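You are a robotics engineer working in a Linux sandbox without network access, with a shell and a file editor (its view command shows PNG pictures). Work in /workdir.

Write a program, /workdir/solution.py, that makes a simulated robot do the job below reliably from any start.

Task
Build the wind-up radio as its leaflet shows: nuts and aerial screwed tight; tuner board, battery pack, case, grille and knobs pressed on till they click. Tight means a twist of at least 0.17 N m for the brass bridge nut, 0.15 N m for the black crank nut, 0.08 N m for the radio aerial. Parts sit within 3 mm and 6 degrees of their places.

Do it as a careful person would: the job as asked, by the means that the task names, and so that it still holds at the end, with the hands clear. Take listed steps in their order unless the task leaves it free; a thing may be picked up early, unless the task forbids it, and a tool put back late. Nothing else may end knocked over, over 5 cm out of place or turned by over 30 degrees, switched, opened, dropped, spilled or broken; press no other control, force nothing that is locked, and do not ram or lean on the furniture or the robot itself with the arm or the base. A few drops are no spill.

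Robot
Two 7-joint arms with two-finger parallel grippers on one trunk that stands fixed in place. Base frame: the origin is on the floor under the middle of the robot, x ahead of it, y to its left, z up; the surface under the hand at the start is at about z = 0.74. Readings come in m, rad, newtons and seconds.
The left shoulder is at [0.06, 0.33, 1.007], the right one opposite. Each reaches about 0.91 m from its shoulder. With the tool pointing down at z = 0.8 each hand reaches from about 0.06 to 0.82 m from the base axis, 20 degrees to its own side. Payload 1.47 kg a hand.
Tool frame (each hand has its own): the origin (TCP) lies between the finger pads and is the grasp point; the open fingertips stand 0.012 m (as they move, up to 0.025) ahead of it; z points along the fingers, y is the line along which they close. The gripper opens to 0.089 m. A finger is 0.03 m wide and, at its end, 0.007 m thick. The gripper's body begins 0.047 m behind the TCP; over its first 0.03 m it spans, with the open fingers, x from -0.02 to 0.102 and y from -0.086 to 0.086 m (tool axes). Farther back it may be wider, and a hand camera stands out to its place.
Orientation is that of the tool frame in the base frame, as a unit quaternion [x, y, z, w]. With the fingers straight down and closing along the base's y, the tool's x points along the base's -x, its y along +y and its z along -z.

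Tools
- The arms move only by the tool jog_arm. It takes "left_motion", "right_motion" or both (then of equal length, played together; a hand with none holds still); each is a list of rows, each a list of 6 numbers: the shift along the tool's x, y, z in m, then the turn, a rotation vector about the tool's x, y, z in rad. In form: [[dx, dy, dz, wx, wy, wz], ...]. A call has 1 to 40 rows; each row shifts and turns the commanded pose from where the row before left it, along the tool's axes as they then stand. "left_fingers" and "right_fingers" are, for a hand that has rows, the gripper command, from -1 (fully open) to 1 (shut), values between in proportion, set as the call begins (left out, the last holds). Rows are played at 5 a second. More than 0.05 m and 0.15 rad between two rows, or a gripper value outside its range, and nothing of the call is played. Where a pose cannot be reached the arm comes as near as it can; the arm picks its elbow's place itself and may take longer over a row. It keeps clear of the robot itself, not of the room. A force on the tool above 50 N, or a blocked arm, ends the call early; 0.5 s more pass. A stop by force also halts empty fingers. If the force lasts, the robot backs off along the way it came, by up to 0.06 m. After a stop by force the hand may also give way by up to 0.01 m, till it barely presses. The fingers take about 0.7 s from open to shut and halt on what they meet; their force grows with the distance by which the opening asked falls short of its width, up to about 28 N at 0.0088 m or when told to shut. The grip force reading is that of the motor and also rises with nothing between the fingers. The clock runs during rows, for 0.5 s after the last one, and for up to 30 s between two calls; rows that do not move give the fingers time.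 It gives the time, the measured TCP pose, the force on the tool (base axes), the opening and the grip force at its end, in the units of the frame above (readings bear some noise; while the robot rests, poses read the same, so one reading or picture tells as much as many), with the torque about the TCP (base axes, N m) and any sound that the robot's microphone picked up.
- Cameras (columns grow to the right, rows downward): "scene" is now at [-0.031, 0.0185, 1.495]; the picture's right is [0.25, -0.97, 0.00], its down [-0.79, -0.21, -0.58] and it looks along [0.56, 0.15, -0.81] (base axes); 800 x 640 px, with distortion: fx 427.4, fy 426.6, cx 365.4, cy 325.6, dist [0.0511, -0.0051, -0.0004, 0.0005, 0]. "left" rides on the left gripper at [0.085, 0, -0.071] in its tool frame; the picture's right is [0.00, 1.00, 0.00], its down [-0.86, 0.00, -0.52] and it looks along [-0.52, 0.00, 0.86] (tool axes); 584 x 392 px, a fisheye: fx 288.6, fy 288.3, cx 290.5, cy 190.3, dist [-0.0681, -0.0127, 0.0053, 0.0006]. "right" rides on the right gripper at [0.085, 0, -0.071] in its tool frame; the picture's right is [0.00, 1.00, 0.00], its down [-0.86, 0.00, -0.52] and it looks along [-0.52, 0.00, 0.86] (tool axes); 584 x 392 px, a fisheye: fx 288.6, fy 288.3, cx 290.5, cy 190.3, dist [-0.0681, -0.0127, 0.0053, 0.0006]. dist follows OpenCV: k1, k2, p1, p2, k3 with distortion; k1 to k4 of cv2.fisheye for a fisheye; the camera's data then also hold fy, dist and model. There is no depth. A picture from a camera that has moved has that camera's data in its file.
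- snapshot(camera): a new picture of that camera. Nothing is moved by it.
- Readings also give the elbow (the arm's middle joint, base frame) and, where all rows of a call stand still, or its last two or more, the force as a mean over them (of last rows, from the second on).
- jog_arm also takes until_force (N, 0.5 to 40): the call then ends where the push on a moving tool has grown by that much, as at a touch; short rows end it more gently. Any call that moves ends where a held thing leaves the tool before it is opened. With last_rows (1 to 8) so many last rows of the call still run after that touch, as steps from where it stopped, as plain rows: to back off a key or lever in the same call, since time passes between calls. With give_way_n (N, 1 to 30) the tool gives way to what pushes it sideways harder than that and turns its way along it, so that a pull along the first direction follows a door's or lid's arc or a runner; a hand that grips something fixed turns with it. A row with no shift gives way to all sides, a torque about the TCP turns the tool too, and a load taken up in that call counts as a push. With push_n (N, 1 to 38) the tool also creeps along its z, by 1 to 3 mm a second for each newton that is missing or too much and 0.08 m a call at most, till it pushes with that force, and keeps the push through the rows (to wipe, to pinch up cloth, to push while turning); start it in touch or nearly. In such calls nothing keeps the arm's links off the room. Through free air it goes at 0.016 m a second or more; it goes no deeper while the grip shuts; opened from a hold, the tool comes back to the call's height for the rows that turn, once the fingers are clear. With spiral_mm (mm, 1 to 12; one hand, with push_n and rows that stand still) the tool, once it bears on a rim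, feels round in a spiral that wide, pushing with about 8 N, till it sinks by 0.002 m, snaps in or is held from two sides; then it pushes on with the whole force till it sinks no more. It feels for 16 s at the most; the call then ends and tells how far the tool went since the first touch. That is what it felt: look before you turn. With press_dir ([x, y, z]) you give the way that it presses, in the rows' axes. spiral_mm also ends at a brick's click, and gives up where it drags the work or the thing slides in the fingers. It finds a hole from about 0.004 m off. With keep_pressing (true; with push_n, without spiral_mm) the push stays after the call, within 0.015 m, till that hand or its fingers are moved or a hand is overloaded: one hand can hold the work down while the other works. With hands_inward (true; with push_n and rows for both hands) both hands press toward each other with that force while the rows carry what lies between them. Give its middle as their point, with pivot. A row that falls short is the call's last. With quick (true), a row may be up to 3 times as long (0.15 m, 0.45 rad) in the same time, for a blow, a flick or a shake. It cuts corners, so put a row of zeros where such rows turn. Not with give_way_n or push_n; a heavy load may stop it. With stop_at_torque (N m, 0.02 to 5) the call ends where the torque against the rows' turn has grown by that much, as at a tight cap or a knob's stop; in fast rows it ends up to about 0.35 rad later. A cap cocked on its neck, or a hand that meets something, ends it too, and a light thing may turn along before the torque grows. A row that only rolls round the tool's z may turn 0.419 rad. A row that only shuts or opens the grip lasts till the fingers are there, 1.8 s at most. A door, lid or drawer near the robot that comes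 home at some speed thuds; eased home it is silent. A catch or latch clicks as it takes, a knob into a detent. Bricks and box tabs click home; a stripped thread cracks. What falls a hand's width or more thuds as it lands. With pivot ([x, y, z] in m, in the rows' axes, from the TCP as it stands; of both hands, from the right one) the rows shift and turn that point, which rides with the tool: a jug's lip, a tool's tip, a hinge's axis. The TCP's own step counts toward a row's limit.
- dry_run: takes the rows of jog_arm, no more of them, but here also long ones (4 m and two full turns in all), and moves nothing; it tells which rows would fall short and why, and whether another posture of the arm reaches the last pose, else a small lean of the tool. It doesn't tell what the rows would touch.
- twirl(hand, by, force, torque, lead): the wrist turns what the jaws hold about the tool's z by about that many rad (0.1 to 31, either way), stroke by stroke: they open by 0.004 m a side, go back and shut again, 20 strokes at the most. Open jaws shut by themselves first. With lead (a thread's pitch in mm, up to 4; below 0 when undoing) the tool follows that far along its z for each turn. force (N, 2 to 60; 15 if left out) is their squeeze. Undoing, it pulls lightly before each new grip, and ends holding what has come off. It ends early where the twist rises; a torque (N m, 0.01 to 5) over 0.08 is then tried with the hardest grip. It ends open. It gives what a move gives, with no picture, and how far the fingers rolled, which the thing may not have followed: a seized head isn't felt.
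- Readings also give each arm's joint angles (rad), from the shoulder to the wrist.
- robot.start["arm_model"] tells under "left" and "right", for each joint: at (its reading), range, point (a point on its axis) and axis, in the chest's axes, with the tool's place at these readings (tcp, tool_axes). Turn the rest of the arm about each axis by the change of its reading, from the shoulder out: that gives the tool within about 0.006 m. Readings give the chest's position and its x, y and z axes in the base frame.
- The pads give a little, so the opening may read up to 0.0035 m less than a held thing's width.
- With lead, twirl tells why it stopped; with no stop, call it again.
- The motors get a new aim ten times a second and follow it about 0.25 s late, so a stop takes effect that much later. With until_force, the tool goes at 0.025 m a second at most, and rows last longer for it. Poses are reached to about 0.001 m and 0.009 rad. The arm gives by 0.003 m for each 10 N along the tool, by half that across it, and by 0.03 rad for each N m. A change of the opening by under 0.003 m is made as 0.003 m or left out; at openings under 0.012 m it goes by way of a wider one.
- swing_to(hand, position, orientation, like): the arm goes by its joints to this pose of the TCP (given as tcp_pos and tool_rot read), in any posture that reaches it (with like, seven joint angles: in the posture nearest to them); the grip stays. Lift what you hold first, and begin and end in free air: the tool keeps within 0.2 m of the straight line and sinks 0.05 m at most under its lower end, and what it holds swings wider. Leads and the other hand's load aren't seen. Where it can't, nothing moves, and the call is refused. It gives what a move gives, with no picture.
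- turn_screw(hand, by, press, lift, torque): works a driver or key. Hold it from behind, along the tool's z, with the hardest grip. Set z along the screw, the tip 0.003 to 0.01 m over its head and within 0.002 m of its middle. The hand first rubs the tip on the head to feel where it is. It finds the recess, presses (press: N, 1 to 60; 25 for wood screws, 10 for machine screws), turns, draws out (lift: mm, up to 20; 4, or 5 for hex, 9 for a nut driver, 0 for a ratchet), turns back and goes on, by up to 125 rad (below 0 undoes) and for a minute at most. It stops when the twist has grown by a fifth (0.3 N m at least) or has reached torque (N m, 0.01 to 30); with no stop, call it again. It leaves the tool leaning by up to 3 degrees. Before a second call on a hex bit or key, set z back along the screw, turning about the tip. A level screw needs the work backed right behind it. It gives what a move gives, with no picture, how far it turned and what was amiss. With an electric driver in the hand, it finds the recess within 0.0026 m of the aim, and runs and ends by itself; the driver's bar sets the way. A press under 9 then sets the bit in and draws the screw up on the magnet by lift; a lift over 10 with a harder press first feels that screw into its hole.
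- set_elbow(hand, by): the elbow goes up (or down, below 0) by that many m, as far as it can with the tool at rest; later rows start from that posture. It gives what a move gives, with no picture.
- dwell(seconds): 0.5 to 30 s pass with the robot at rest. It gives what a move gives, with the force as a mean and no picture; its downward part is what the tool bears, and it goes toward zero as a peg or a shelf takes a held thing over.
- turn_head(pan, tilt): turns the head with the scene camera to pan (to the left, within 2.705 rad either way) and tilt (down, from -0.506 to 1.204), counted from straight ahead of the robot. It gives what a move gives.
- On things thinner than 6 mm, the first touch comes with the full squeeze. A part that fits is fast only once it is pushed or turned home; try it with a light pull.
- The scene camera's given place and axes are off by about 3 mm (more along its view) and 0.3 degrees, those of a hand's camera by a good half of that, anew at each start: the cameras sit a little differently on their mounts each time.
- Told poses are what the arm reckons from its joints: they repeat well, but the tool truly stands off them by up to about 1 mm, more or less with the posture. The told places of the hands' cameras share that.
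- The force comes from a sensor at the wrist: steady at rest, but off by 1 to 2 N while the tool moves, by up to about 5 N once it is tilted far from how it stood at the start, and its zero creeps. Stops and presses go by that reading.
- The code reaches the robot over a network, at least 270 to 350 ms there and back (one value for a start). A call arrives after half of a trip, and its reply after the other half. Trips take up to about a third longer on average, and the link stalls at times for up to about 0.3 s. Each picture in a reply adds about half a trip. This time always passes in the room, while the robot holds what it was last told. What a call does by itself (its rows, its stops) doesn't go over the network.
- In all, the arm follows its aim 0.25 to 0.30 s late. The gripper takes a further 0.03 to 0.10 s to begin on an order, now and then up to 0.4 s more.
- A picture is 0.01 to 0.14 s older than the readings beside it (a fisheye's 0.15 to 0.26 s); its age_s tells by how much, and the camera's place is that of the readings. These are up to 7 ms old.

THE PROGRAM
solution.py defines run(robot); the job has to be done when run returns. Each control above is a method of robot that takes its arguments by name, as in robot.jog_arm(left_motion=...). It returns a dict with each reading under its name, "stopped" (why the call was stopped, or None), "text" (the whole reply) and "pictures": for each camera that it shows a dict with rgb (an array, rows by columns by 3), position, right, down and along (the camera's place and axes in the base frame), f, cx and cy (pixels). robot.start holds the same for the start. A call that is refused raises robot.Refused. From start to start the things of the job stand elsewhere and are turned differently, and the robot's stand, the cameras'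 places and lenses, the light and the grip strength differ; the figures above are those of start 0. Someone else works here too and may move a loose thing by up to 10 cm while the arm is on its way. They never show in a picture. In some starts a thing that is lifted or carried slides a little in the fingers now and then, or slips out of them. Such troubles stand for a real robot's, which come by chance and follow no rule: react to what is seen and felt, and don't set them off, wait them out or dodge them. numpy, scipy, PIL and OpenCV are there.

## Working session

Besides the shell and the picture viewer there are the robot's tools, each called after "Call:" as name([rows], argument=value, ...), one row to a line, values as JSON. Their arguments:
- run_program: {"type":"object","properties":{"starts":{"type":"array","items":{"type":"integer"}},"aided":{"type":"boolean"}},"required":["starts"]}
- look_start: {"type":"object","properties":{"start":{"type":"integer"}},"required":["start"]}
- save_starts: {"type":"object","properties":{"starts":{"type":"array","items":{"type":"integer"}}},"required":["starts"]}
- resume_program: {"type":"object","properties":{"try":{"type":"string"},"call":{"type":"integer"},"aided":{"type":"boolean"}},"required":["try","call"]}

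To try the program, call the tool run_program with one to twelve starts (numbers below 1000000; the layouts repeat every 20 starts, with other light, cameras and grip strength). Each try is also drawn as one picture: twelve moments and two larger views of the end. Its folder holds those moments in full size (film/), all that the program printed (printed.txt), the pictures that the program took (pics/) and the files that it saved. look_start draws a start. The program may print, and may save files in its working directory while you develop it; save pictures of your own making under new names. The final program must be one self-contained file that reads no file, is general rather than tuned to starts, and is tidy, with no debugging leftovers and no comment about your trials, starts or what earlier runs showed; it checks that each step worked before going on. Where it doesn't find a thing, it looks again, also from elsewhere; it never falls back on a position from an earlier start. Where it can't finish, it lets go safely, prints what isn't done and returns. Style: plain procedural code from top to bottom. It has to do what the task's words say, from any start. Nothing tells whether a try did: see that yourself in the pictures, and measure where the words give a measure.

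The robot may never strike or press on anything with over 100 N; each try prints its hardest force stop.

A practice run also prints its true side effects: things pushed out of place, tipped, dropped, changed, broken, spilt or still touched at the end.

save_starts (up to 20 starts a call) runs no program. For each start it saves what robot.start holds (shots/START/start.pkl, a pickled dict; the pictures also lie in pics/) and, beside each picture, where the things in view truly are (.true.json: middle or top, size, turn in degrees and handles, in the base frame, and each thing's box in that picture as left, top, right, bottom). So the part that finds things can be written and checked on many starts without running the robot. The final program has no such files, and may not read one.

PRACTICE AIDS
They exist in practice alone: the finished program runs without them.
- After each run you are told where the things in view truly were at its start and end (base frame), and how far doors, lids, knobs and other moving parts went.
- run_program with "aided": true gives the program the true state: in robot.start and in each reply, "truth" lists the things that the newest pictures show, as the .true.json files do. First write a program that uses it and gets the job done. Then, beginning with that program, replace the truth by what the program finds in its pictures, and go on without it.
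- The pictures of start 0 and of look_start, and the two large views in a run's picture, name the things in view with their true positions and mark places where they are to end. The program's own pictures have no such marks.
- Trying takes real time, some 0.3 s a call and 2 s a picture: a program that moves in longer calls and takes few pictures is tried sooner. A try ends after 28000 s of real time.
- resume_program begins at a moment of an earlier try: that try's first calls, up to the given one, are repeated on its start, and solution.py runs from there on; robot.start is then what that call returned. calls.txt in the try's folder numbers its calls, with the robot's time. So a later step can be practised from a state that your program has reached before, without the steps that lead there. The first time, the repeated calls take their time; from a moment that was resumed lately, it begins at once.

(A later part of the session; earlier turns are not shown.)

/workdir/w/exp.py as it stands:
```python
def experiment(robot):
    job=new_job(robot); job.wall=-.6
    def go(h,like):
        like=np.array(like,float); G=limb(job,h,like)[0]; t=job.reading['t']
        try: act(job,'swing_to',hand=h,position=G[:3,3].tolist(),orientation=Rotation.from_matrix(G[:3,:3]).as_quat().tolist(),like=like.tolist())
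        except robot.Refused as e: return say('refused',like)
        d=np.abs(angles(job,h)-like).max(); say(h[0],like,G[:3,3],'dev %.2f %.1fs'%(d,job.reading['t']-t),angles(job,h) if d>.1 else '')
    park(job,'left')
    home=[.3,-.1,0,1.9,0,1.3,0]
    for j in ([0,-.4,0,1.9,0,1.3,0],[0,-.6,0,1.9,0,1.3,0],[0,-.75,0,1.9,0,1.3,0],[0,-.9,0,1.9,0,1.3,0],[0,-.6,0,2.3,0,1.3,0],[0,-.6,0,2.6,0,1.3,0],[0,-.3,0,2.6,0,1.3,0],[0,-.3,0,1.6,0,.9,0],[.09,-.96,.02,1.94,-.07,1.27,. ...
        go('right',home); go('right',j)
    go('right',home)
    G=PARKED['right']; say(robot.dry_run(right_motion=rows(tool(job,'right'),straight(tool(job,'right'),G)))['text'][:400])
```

```bash
cd /workdir/w; ls; wc -l src/*.py; cat exp_full.py; echo ----; cat exp_drop.py; echo ----; cat ../solution.py; echo ---; cat devrun.py; cat build.py
```

```text
__pycache__
a.png
all6.sh
b.png
ba.py
ba1.pkl
build.py
cam.pkl
col.pkl
dev0.py
devrun.py
ed.py
exp.py
exp_drop.py
exp_full.py
f1.txt
f2.txt
fake.py
geo.py
gmm.py
hooks.py
hooks_fmt.py
kin.py
lab0.pkl
lab1.pkl
lab10.pkl
lab12.pkl
lab13.pkl
lab15.pkl
lab16.pkl
lab18.pkl
lab2.pkl
lab4.pkl
lab6.pkl
lab8.pkl
label.py
leaf.png
leaf.py
lib.py
m1.py
mem.py
o1.txt
o2.txt
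show.py
src
src_013
src_018
summ.py
t1.py
t10.py
t11.py
t12.py
t13.py
t14.py
t15.py
t16.py
t17.py
t18.py
t19.py
t2.py
t20.py
t21.py
t22.py
t23.py
t24.py
t25.py
t26.py
t27.py
t28.py
t29.py
t3.py
t30.py
t31.py
t32.py
t33.py
t34.py
t35.py
t36.py
t37.py
t37b.py
t38.py
t39.py
t4.py
t40.py
t41.py
t42.py
t43.py
t44.py
t45.py
t46.py
t47.py
t48.py
t5.py
t6.py
t7.py
t8.py
t9.py
train.py
   124 src/a_models.py
   164 src/b_geom.py
   115 src/c_fit.py
   375 src/d_find.py
   345 src/e_arm.py
   272 src/f_plan.py
   206 src/g_look.py
   427 src/h_work.py
   117 src/i_run.py
  2145 total
def experiment(robot):
    job=new_job(robot)
    if take_stock(job):
        for step in STEPS:
            if not carry_out(job,step): break
    dump(job,'end'); leave(job)
    say('undone',[s.kind for s in STEPS if not is_done(job,s)],'troubles',D.troubles[:12])
----
PATIENCE=900
D.rng=np.random.default_rng(int(os.getcwd().split('start')[1])+1000); D.dropped=set()
def _drop(job,st):
    i=[s is st for s in STEPS].index(True); t=job.held
    if i in D.dropped or st.kind=='case': return
    D.dropped.add(i)
    if D.rng.random()>DROP: return
    tools=seats(job,st)@inverse(t.in_hand); n,h=best_tool(job,tools,[t.hand],t.width,st.entry+.025); g=terrain(job)
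    for _ in range(30):
        G=shifted(tools[n],np.r_[D.rng.uniform(-.06,.06,2),st.entry+.025])
        while headroom(job,h,[G],g)<.012 and G[2,3]<1.1: G=raised(G,.01)
        if on_radio(job,SimpleNamespace(kind=t.kind,pose=G@t.in_hand)) and postures(job,h,G[None],g)[1][0]<3: break
    travel(job,h,G); log('DROP',t.kind,carry(inverse(job.chassis.pose)@G@t.in_hand,MIDDLES[t.kind])*1e3//1); D.troubles.append('DROP')
    set_fingers(job,h,t.width+.008); set_fingers(job,h,0)
    if job.held: job.held=None; t.pose=G@t.in_hand; t.sure=False; withdraw(job,t); raise Trouble('dropped')
wrap('put_in',_drop)
DROP=.3
def experiment(robot):
    job=new_job(robot)
    if take_stock(job):
        for step in STEPS:
            if not carry_out(job,step): break
    dump(job,'end'); leave(job)
    say('undone',[s.kind for s in STEPS if not is_done(job,s)][:2],len(D.troubles))
----
import sys
sys.path.insert(0, '/workdir/w')
from devrun import run
---
import os
os.environ['OMP_NUM_THREADS']=os.environ['OPENBLAS_NUM_THREADS']='1'
import sys,traceback
exec(compile(open('/workdir/w/lib.py').read(),'lib','exec'))
cv2.setNumThreads(1)
REAL=sys.stdout
D=SimpleNamespace(n=0,t=0,views=0,job=None,cpu=0,last=None)
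def log(*a): print('%4d %6.1f'%(D.n,D.t),*a,flush=True)
def say(*a): log('##',*a); print(*a,file=REAL,flush=True)
class Proxy:
    def __init__(s,r): s.r=r; s.start=r.start; s.Refused=r.Refused
    def __getattr__(s,name):
        def call(**k):
            try: r=getattr(s.r,name)(**k)
            except s.r.Refused as e: D.n+=1; log('REFUSED',name,e); raise
            if name=='dry_run':
                D.n+=1
                if 'short' in r['text']: log(' . dry_run',r['text'][:200].replace('\n',' '))
                return r
            D.n+=1; D.t=r.get('t',D.t); D.last=r
            h=k.get('hand') or ('left' if 'left_motion' in k else 'right' if 'right_motion' in k else None)
            ex=[l for l in r['text'].split('\n') if l.strip() and not l.startswith(('left_','right_','t:','chest','head pan')) and 'joints allow' not in l and not l.startswith(('hardest press','stops so far'))]
            ex=[l.replace("the force on the tool changed by as much as was asked; the commanded pose now lies on the row's line, as far along as the tool got",'touch') for l in ex]
            if name=='swing_to':
                dev=np.abs(np.array(r[h+'_joint angles'])-k['like']).max()
                if dev>.15: log('POSTURE',h,np.round(k['like'],2),np.round(r[h+'_joint angles'],2))
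            if name not in('snapshot','dwell'):
                a={x:(len(y) if 'motion' in x else np.round(y,3)) for x,y in k.items() if x not in('hand','position','orientation','like')}
                log(' .',name,h,' '.join(f'{x.replace(h+"_","") if h else x}={y}' for x,y in a.items()),*([(np.array(r[h+'_tcp_pos'])*1e3).round(1),'F',r[h+'_force'],'Tz',r[h+'_ft_torque'][2],'w%.1f'%(r[h+'_grip_width']*1e3)] if h else []),' | '.join(ex)[:400])
            return r
        return call
def dump(job,name):
    pickle.dump((D.n,{k:v for k,v in vars(job).items() if k not in('robot',)}|{'reading':{k:v for k,v in job.reading.items() if k!='pictures'}}),open(name+'.pkl','wb')); log('saved',name)
def restore(robot,path):
    n,d=pickle.load(open(path,'rb')); job=SimpleNamespace(**d); job.robot=robot; D.n=n; job.failures=[]; job.leniency=0
    for t in job.things:
        if t.step: t.step=next(s for s in STEPS if s.kind==t.step.kind and np.allclose(s.place[:2,3],t.step.place[:2,3],atol=.002))
    return job
def wrap(name,before=None,after=None):
    f=globals()[name]
    def g(*a,**k):
        c=before(*a,**k) if before else None
        try: r=f(*a,**k)
        except Trouble as e:
            if after: after(c,e,*a,**k)
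            raise
        if after: after(c,r,*a,**k)
        return r
    globals()[name]=g
def keep(view,tag,**info):
    D.views+=1; v={k:x for k,x in vars(view).items() if k in('axes','tool','eye','dist','focus','centre','width','screens')}; v['rgb']=(view.rgb*255).round().astype(np.uint8)
    os.makedirs('v',exist_ok=True); pickle.dump((v,info),open(f'v/{D.n:04d}_{tag}.pkl','wb'))
def brief(t): return '%s%s tilt%.0f c%.1f s%.2f%s'%(t.kind,(middle(t.kind,t.pose)*1e3).round(),np.degrees(tilt(t.pose)),t.colour,t.share,'' if t.sure else '?')
def diff(a,b): e=inverse(a)@b; return '%s %s'%((e[:3,3]*1e3).round(1),np.degrees(rotvec(e)).round(1))
def lean(T): return round(np.degrees(np.arctan2(T[2,0],-T[2,2])))
def gdesc(P,w):
    tip=carry(P,[0,0,tip_reach(w)])*1e3
    return 'w%.0f th%.0f tip%s'%(w*1e3,np.degrees(np.arctan2(P[2,0],-P[2,2])),tip.round())
exec(compile(open('/workdir/w/hooks.py').read(),'hooks','exec'))
def run(robot):
    sys.stdout=open('log.txt','w')
    try:
        exec(compile(open('/workdir/w/exp.py').read(),'exp','exec'),globals()); experiment(Proxy(robot))
    except BaseException: say(traceback.format_exc()[-900:])
    finally: import resource; log('cpu %.0f rss %d'%(time.process_time(),resource.getrusage(0).ru_maxrss//1024)); sys.stdout=REAL
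import glob
open('/workdir/solution.py','w').write(''.join(open(f).read() for f in sorted(glob.glob('/workdir/w/src/*.py'))))
```

```bash
cd /workdir/w; cat hooks.py; cat summ.py; cat t41.py
```

```text
def _plan(c,r,job,t,st,*a):
    if isinstance(r,Trouble): return log('plan failed',brief(t))
    h,G,P,L=r.hand,r.grip,r.pose,r.laying; log('plan',brief(t),h,'cost %.1f'%r.cost,'RESCUE'*(r.gap<GAP),gdesc(G,r.width),'pick',lean(P@G),*(['put',lean(L@G),'tilt%.0f'%np.degrees(tilt(L)),L[:2,3]] if L is not None else []),'%.0fs'%(time.process_time()-c))
wrap('plan',lambda *a:time.process_time(),_plan)
def _conf(c,r,job,t,vs,*a):
    log('refit',brief(t),((middle(t.kind,t.pose)-middle(t.kind,c))*1e3).round(1))
    for i,v in enumerate(vs): keep(v,('seat' if t.step else 'pick')+str(i),kind=t.kind,before=c,after=t.pose)
wrap('refit',lambda job,t,*a:t.pose,_conf)
def _load(c,r,job,v): t=job.held; log('load',t.kind,'%.2f'%t.share,t.scores,((carry(t.in_hand,MIDDLES[t.kind])-carry(c,MIDDLES[t.kind]))*1e3).round(1),np.degrees(rotvec(t.in_hand@inverse(c))).round(1)); v.load=(t.kind,c,t.in_hand)
wrap('sight_load',lambda job,v:job.held.in_hand,_load)
def _radio(c,r,job,v,*a): log('radio','%.2f'%job.chassis.share,diff(c,r) if not isinstance(r,Trouble) else r); keep(v,'radio',solids=assembly(job),before=c,after=r,load=getattr(v,'load',None))
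wrap('sight_radio',lambda job,v,*a:job.chassis.pose,_radio)
def _rec(c,r,job,views,*a):
    log('recognised',*[brief(t)+';' for t in job.things[c:]],'missing',missing(job))
    for i,v in enumerate(views): keep(v,f'look{i}',things=[(t.kind,t.pose) for t in job.things],new=c)
wrap('recognise',lambda job,*a:len(job.things),_rec)
wrap('examine',lambda job,p,r,*a:log('examine',p,r,*a))
wrap('height_over',None,lambda c,r,*a:log('height %.1f'%(r*1e3)))
def _co(job,st): i=[s is st for s in STEPS].index(True); dump(job,f's{i}'); log('====',i,st.kind); return D.t
wrap('carry_out',_co,lambda c,r,job,st:log('==== end',st.kind,r,'%.0fs'%(D.t-c)))
wrap('find_radio',lambda job:log('find_radio'))
wrap('tighten',lambda job,t,*a:log('tighten'),lambda c,r,*a:log('tighten ->',r))
_print=print
def print(*a,**k):
    if k: return _print(*a,**k)
    _print('%4d %6.1f !!'%(D.n,D.t),*a,flush=True); D.troubles.append('%d %s'%(D.n,a[0]))
D.troubles=[]
wrap('best_arc',None,lambda c,r,*a:log('arc',*([r[0],round(np.degrees(r[2]))] if not isinstance(r,Trouble) else [r])))
wrap('find_contacts',None,lambda c,r,*a:log('contacts',r))
wrap('look_elsewhere',lambda *a:log('look_elsewhere'))
import sys,glob,re
for d in sorted(glob.glob(f'/workdir/runs/{sys.argv[1]}_start*'),key=lambda d:int(d.split('start')[1])):
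    t=open(d+'/log.txt').read().split('\n')
    print(d.split('/')[-1],t[-2][:40],'|',' '.join(re.sub(r'.*end (.*) (\w)\w+ (\d+)s',lambda m:m[3]+('' if m[2]=='T' else '!'),l) for l in t if '==== end' in l))
    last=None;n=0
    for l in t:
        if ' !! ' in l or 'crack' in l or ' pop' in l or 'thud' in l or 'REFUSED' in l or 'above 50' in l or 'blocked' in l or 'POSTURE' in l or 'leant' in l:
            m=l[12:]
            if m!=last and n<14: print('     ',l[:11],m[-130:]); n+=1
            last=m
import re,glob,sys
for d in sorted(sum([glob.glob(f'/workdir/runs/{r}_start*') for r in sys.argv[1:]],[])):
    t=open(d+'/log.txt').read(); out=[]
    for m in re.finditer(r'==== (\d+) (battery|tuner|case|knob|grille)\n(.*?)==== end \w+ (\w+)',t,re.S):
        s=''
        for l in m[3].split('\n'):
            snd=re.findall(r'heard: ([\w, ]+)',l); f=re.search(r'until_force=(2\d|3\d)|push_n=(\d+)',l)
            if f or snd and 'thud' not in snd[0]:
                s+='(%s%s%s)'%((f[1] or 'p'+f[2]) if f else '-',' '+snd[0].strip() if snd else '',' r'+re.search(r'in row (\d+)',l)[1] if 'in row' in l else '')
        out.append(m[2][0]+s)
    print(d.split('/')[-1][:12].replace('start',''),' '.join(out))
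```

```bash
cd /workdir/w; cp exp_full.py exp.py; cat src/e_arm.py
```

```text
# ---------------------------------------------------------------------------------------------------- the arms

HANDS = ("left", "right")
SHOULDERS = {"left": np.array([0.06, 0.33, 1.007]), "right": np.array([0.06, -0.33, 1.007])}
MIRRORED = {"left": np.array([-1, 1, -1, 1, -1, 1, -1]), "right": np.ones(7)}
JOINT_LIMITS = np.array([[-2.95, -0.75, -2.95, 0.1, -2.95, -1.55, -2.95], [2.95, 1.95, 2.95, 3.0, 2.95, 3.0, 2.95]])
UPPER_ARM, FOREARM, WRIST = (0.293, 0.0525), (0.3425, 0.0775), (0.2469, 0.076)
ARM_RADIUS = 0.08
NEAREST_WALL = -0.44
OPEN = 0.0888
GAP = 5 * MM


class Trouble(Exception):
    """Something didn't go as planned, so that the program has to look and plan afresh."""


def pointing(yaw, lean=0.0):
    """The tool's axes with its camera on the side of yaw, and the fingers leaning from straight down toward it."""
    return rot([0, 0, yaw]) @ rot([0, -lean, 0]) @ np.diag([1.0, -1.0, -1.0])


def dot(first, second):
    return np.einsum("...i,...i->...", first, second)


def postures(job, hand, tools, ground, rolls=59):
    """The easiest joint angles for each pose of the tool, and their strain (inf where the arm can't get there).

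    For each angle of the last joint the others follow in closed form."""
    roll = np.linspace(-2.9, 2.9, rolls)
    x, y, z, place = (tools[:, None, :3, i] for i in range(4))
    crank = np.sin(roll)[:, None] * y - np.cos(roll)[:, None] * x
    hinge = np.cross(z, crank)
    reach = place + WRIST[1] * crank - WRIST[0] * z - SHOULDERS[hand]
    span, way = length(reach), unit(reach)
    upper, lower = np.hypot(*UPPER_ARM), np.hypot(*FOREARM)
    bend = np.arccos(np.clip((span ** 2 - upper ** 2 - lower ** 2) / (2 * upper * lower), -1, 1))
    rise = np.arctan2(lower * np.sin(bend), upper + lower * np.cos(bend))
    first = rise + np.arctan2(*UPPER_ARM[::-1])
    second = bend - rise + np.arctan2(*FOREARM[::-1])
    across = hinge - dot(way, hinge)[..., None] * way
    swivel = -dot(way, hinge) / (np.tan(second) * length(across) + 1e-12)
    below = np.cross(way, unit(across))
    below *= np.where(below[..., 2:] > 0, -1, 1) * np.sqrt(1 - np.clip(swivel, -1, 1) ** 2)[..., None]
    inward = np.clip(swivel, -1, 1)[..., None] * unit(across) + below
    pivot = np.cross(way, inward)
    upper_axis = np.cos(first)[..., None] * way - np.sin(first)[..., None] * inward
    lower_axis = np.cos(second)[..., None] * way + np.sin(second)[..., None] * inward
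    twist = np.arctan2(pivot[..., 2], -np.cross(pivot, upper_axis)[..., 2])
    side = np.where(np.abs(twist) > np.pi / 2, -1, 1)
    joints = np.stack([np.arctan2(side * upper_axis[..., 1], side * upper_axis[..., 0]),
                       side * np.arccos(np.clip(upper_axis[..., 2], -1, 1)), np.arctan(np.tan(twist)), first + second,
                       np.arctan2(-dot(hinge, np.cross(pivot, lower_axis)), dot(hinge, pivot)),
                       np.arctan2(-dot(crank, lower_axis), dot(z, lower_axis)), roll + 0 * span], -1)
    elbow = SHOULDERS[hand] + upper * (np.cos(rise)[..., None] * way - np.sin(rise)[..., None] * inward)
    wrist = SHOULDERS[hand] + reach
    apart = np.minimum(length((wrist - SHOULDERS[hand] * [1, -1, 1])[..., :2]) - 0.22, length(wrist[..., :2] + [0.05, 0]) - 0.15)
    room = arm_room(job, elbow, wrist, lower_axis, ground)
    possible = (np.abs(swivel) < 1) & (span < upper + lower - 0.012) & (apart > 0) & (room > 0) & within_limits(joints)
    strain = np.where(possible, 2 * pivot[..., 2] ** 2 + 0.15 * joints[..., 4] ** 2 + (np.maximum(span - 0.595, 0) / 0.025) ** 2
                      + 6 * np.maximum(np.abs(roll) - 2.4, 0) ** 2 + (np.maximum(0.3 - span, 0) / 0.05) ** 2
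                      + 2 * np.clip(-joints[..., 5], 0, 0.5) + 80 * np.maximum(0.025 - room, 0)
                      + 50 * np.maximum(0.08 - apart, 0), np.inf)
    return joints[np.arange(len(tools)), strain.argmin(1)] * MIRRORED[hand], strain.min(1)


def within_limits(joints, leeway=0.0):
    return ((joints > JOINT_LIMITS[0] - leeway) & (joints < JOINT_LIMITS[1] + leeway)).all(-1)


def limb(job, hand, joints):
    """The tool's pose at these joint angles, a point on each joint's axis, and these axes."""
    model = job.arm_model[hand]
    moved, points, axes = frame(job.reading["chest position"]), [], []
    for point, axis, change in zip(np.array(model["point"]), unit(np.array(model["axis"])), joints - model["at"]):
        points.append(carry(moved, point))
        axes.append(moved[:3, :3] @ axis)
        moved = moved @ turned(np.eye(4), axis * change, point)
    return moved @ frame(model["tcp"], np.transpose(model["tool_axes"])), np.array(points), np.array(axes)


def track(job, hand, joints, poses):
    """The angles that the joints go through, from these on, as the tool follows the poses. The arm makes each step
    with the least motion, sparing the joints that are near their ends, so its elbow wanders."""
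    way = [np.array(joints)]
    for pose in np.repeat(poses, 2, 0):
        here, points, axes = limb(job, hand, way[-1])
        ease = 1 / (1 + np.array([4, 0, 4, 0, 4, 0, 4]) * np.maximum(np.abs(way[-1]) - 2.2, 0) ** 2)
        slopes = np.hstack([np.cross(axes, here[:3, 3] - points), axes]).T * ease
        error = np.concatenate([(pose - here)[:3, 3], rotvec(pose @ inverse(here))])
        way.append(way[-1] + ease * (slopes.T @ np.linalg.solve(slopes @ slopes.T + 1e-4 * np.eye(6), error)))
    return np.array(way[::2])


def terrain(job, without=None):
    """The heights of all that stands about, widened by 2, 7 and 16 mm for the hand and by its radius for the arm."""
    top = heights([thing for thing in job.things if thing is not without and thing is not job.held])
    return [widened(top, margin * MM) for margin in (2, 7, 16)] + [cv2.dilate(top, np.ones((51, 51)))]


def above(field, points):
    return points[..., 2] - field[cells(points)]


def arm_room(job, elbow, wrist, forearm, ground):
    """How far the arm stays from the wall beside the table, and from what stands on the table."""
    points = np.array([elbow, wrist - FOREARM[0] * forearm, wrist - FOREARM[0] / 3 * forearm, wrist])
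    return np.minimum(points[..., 1] - job.wall, above(ground[3], points) + 0.01).min(0) - ARM_RADIUS


def passable(job, hand, way, ground):
    """Whether the arm can go through these joint angles without coming too near anything, or nearer than it began."""
    _, points, axes = map(np.array, zip(*(limb(job, hand, joints) for joints in way)))
    room = arm_room(job, points[:, 3], points[:, 5], axes[:, 4] * MIRRORED[hand][4], ground)
    return room.min() > min(room[0], 0) - 6 * MM and within_limits(way[1:] * MIRRORED[hand], 0.08).all()


def lattice(solids, step):
    """Points all over the faces of these blocks."""
    points = []
    for _, x, y, z0, z1, a, b, _ in solids:
        low, high = np.array([x - a, y - b, z0]), np.array([x + a, y + b, z1])
        grid = np.stack(np.meshgrid(*(np.linspace(0, 1, int(size / step) + 2) for size in high - low)), -1).reshape(-1, 3)
        points.append(low + grid[(grid % 1 == 0).any(1)] * (high - low))
    return np.concatenate(points)


@functools.cache
def hand_points(width, gap=GAP):
    """Points on the fingers, from where they hold this width to where they have let it go, and on the rest of the hand."""
    half, tip, gap = width / MM / 2, tip_reach(width) / MM, gap / MM
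    tips = [solid for side in (-1, 1) for solid in (
        block("black", 29.4, 7.8 + gap, tip - 38, tip, y=side * (half + 3.9 + gap / 2)),
        block("black", 20, 0, tip - 38, tip - 13, y=side * (half + gap + 12.5)))]
    rest = [block("black", 24, 2 * (half + gap + 20), -47, tip - 40, y=0), block("black", 24, 2 * half + 2 * gap + 100, -80, tip - 55),
            block("white", 42, 106, -110, -47), block("white", 78, 104, -170, -110), block("white", 90, 90, -250, -170),
            block("black", 20, 28, -125, -75, x=-48), block("black", 36, 46, -110, -57, x=84),
            block("black", 46, 40, -170, -90, x=43)]
    rest = lattice(rest, 14 * MM)
    return lattice(tips, 6.5 * MM), rest[(np.abs(rest[:, 1]) > width / 2) | (rest[:, 2] < -46 * MM)]


def skin(solids):
    """Points on the solids' edges, and all over their flat faces."""
    return np.concatenate([edges(solids, 10 * MM)[0], *(lattice([solid], 20 * MM) for solid in solids if solid[0])])


SKINS = {kind: skin(solids) for kind, solids in SHAPES.items()}


def placed(poses, points):
    return points @ poses[:, :3, :3].transpose(0, 2, 1) + poses[:, None, :3, 3]


def crowding(job, tools, width, ground, gap=GAP):
    """For each pose of the tool, how near the hand comes to other things: 0 if not at all, inf if it would touch."""
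    tips, rest = (placed(tools, points) for points in hand_points(width, gap))
    touching = (above(ground[0], tips).min(1) < 0.9 * MM) | (above(ground[1], rest).min(1) < 4 * MM)
    return np.where(touching | (rest[..., 1].min(1) < job.wall + 0.015), np.inf,
                    0.8 * (above(ground[1], tips).min(1) < 0) + 0.3 * (above(ground[2], tips).min(1) < 0)
                    + 0.6 * (above(ground[2], rest).min(1) < 9 * MM))


def act(job, control, **arguments):
    """Works one of the robot's controls and notes the readings."""
    job.reading.update(getattr(job.robot, control)(**arguments))
    for sound in re.findall(r"\b(snap|click|pop)\b", job.reading["text"]):
        job.clicked = sound != "pop"
    if "right forearm leant" in job.reading["text"]:
        job.wall = min(job.wall + 0.015, NEAREST_WALL)
    if job.held and opening(job, job.held.hand) < job.held.width / 2:
        thing, job.held = job.held, None
        pose = tool(job, thing.hand) @ thing.in_hand
        thing.pose, thing.sure = raised(pose, TABLE - bottom(thing.kind, pose)), False
        raise Trouble(f"the {thing.kind} slipped out of the fingers")


def tool(job, hand):
    return frame(job.reading[f"{hand}_tcp_pos"], Rotation.from_quat(job.reading[f"{hand}_tool_rot"]).as_matrix())


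def angles(job, hand):
    return np.array(job.reading[f"{hand}_joint angles"])


def opening(job, hand):
    return job.reading[f"{hand}_grip_width"]


def straight(start, end, step=0.04, yaw=0.0, turn=0.13):
    """Poses on the straight way from start to end, without the start, at most a step and a turn apart. Of the whole
    turn, yaw is made about the vertical."""
    way, rest = (end - start)[:3, 3], rotvec(rot(-yaw * UP) @ end[:3, :3] @ start[:3, :3].T)
    count = int(max(length(way) / step, length(rest + yaw * UP) / turn)) + 1
    return [frame(start[:3, 3] + share * way, rot(share * yaw * UP) @ rot(share * rest) @ start[:3, :3])
            for share in np.arange(1, count + 1) / count]


def rows(start, poses):
    steps = [inverse(before) @ after for before, after in zip([start, *poses], poses)]
    return np.array([[*step[:3, 3], *rotvec(step)] for step in steps]).tolist()


def follow(job, hand, start, poses, width=None, **options):
    """Moves the hand, which stands at start, through the poses; width sets the fingers as it begins."""
    if width is not None:
        options[f"{hand}_fingers"] = float(np.clip(1 - 2 * width / OPEN, -1, 1))
    for first in range(0, len(poses), 40):
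        act(job, "jog_arm", **{f"{hand}_motion": rows(start, poses)[first:first + 40]}, **options)
        if job.reading["stopped"]:
            return False
    return True


def move(job, hand, goal, step=0.04, **options):
    """Moves the hand straight to the pose. Tells whether nothing stopped it."""
    return follow(job, hand, tool(job, hand), straight(tool(job, hand), goal, step), **options)


def set_fingers(job, hand, width):
    follow(job, hand, np.eye(4), [np.eye(4)], width)


def in_reach(job, hand, start, poses):
    return "short" not in job.robot.dry_run(**{f"{hand}_motion": rows(start, poses)})["text"]


def arrived(job, hand, goal):
    error = inverse(goal) @ tool(job, hand)
    return length(error[:3, 3]) < 6 * MM and length(rotvec(error)) < 0.05


def outline(job, hand, tools):
    """Points on the hand and its load at these poses of the tool."""
    points = [*hand_points(round(opening(job, hand), 2), 0.0)]
    if job.held and job.held.hand == hand:
        points.append(carry(job.held.in_hand, SKINS[job.held.kind]))
    return placed(np.array(tools), np.concatenate(points))


def headroom(job, hand, tools, ground):
    """How far the hand and its load stay above everything at these poses of the tool (0 if they come near the wall)."""
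    points = outline(job, hand, tools)
    return above(ground[2], points).min() * (points[..., 1].min() > job.wall + 0.012)


def glide(job, hand, goal, ground):
    """Takes the hand up, straight across as low as is clear, and down to the goal. Tells whether the arm can."""
    here = tool(job, hand)
    turn = (goal @ inverse(here))[:2, :2]
    shortest = np.arctan2(turn[1, 0] - turn[0, 1], np.trace(turn))
    for yaw in (shortest, shortest - np.copysign(2 * np.pi, shortest)):
        for height in min(here[2, 3], goal[2, 3]) + np.arange(0, 0.3, 0.015):
            start, end = (raised(pose, max(height - pose[2, 3], 0)) for pose in (here, goal))
            way = [start, *straight(start, end, yaw=yaw)]
            if headroom(job, hand, way, ground) > 0.012:
                break
        else:
            continue
        way = straight(here, start) + way[1:] + straight(end, goal)
        if (max(pose[2, 2] for pose in way) < -0.3 and passable(job, hand, track(job, hand, angles(job, hand), way), ground)
                and in_reach(job, hand, here, way[:-1][::len(way) // 39 + 1] + way[-1:])):
            follow(job, hand, here, way)
            return arrived(job, hand, goal)
    return False


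def perch(job, hand, pose, extra, ground):
    """The pose raised till the hand may sink in a swing and still pass over the parts, and drawn in to be in reach."""
    tallest = max([carry(thing.pose, HULLS[thing.kind])[:, 2].max() for thing in job.things if thing.kind != "leaflet"] + [TABLE])
    rise = max(tallest + 0.06 - outline(job, hand, [pose])[..., 2].min(), 0) + extra
    inward, shares = unit((SHOULDERS[hand] - pose[:3, 3]) * [1, 1, 0]), np.linspace(0, 0.9, 7)
    poses = np.array([shifted(pose, rise * (UP + share * inward)) for share in shares])
    return poses[(np.minimum(postures(job, hand, poses, ground)[1], 99) + 3 * shares).argmin()]


def legs(tools):
    """The numbers of the poses at which a swing through these poses is broken, so that each leg is nearly straight."""
    places, ends = tools[:, :3, 3], [0]
    for last in range(2, len(places)):
        leg = places[ends[-1]:last + 1]
        stray = length(leg[:, None] - np.linspace(leg[0], leg[-1], 20)).min(1).max()
        if stray > 0.16 or leg[:, 2].min() < leg[[0, -1], 2].min() - 0.035:
            ends.append(last - 1)
    return ends[1:] + [len(places) - 1]


def ascent(pose, top):
    """Poses on the way from a pose to its perch: straight up at first, then slanting."""
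    halfway = raised(pose, (top - pose)[2, 3] / 2)
    return straight(pose, halfway) + straight(halfway, top)


def swing(job, hand, goal, ground):
    """Takes the hand up till the way is clear, by its joints over the goal, and down to it."""
    here = tool(job, hand)
    (final,), (strain,) = postures(job, hand, goal[None], ground, 233)
    for extra in np.arange(0, 0.25, 0.04) if np.isfinite(strain) else []:
        start, end = (perch(job, hand, pose, extra * (pose[2, 3] < 1.1), ground) for pose in (here, goal))
        up, down = track(job, hand, angles(job, hand), ascent(here, start)), track(job, hand, final, ascent(goal, end))[::-1]
        way = np.linspace(up[-1], down[0], 21)
        tools = np.array([limb(job, hand, joints)[0] for joints in way])
        if headroom(job, hand, tools, ground) > 0.04 and passable(job, hand, np.concatenate([up, way, down]), ground):
            break
    else:
        return False
    if not arrived(job, hand, start):
        follow(job, hand, here, ascent(here, start))
    tools[-1] = end
    try:
        for number in legs(tools):
            act(job, "swing_to", hand=hand, position=tools[number, :3, 3].tolist(),
                orientation=Rotation.from_matrix(tools[number, :3, :3]).as_quat().tolist(), like=way[number].tolist())
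            if job.reading["stopped"] or np.abs(angles(job, hand) - way[number]).max() > 0.6:
                return False
    except job.robot.Refused:
        return False
    return arrived(job, hand, goal) or arrived(job, hand, end) and glide(job, hand, goal, ground)


PARKED = {"left": frame([0.2, 0.6, 1.12], pointing(1.1)), "right": frame([0.44, -0.31, 1.35], pointing(0, 0.75))}
READY = {"left": frame([0.45, 0.3, TABLE], pointing(0)), "right": frame([0.45, -0.18, TABLE], pointing(0))}


def park(job, hand):
    if not arrived(job, hand, PARKED[hand]):
        travel(job, hand, PARKED[hand], make_way=False)


def travel(job, hand, goal, make_way=True):
    """Takes the hand through free air to the goal, once the other one is out of the way. A load is kept low."""
    if make_way:
        park(job, HANDS[hand == "left"])
        job.busy = hand
    ground = terrain(job)
    near = length((goal - tool(job, hand))[:3, 3]) < 0.12 and length(rotvec(goal @ inverse(tool(job, hand)))) < 0.6
    ways = (glide, swing) if near or job.held else (swing, glide)
    if any(way(job, hand, goal, ground) for way in ways):
        return
    for stop in (perch(job, hand, READY[hand], 0 if job.held else 0.12, ground), goal):
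        if not any(way(job, hand, stop, ground) for way in ways):
            raise Trouble("the hand found no way")
```

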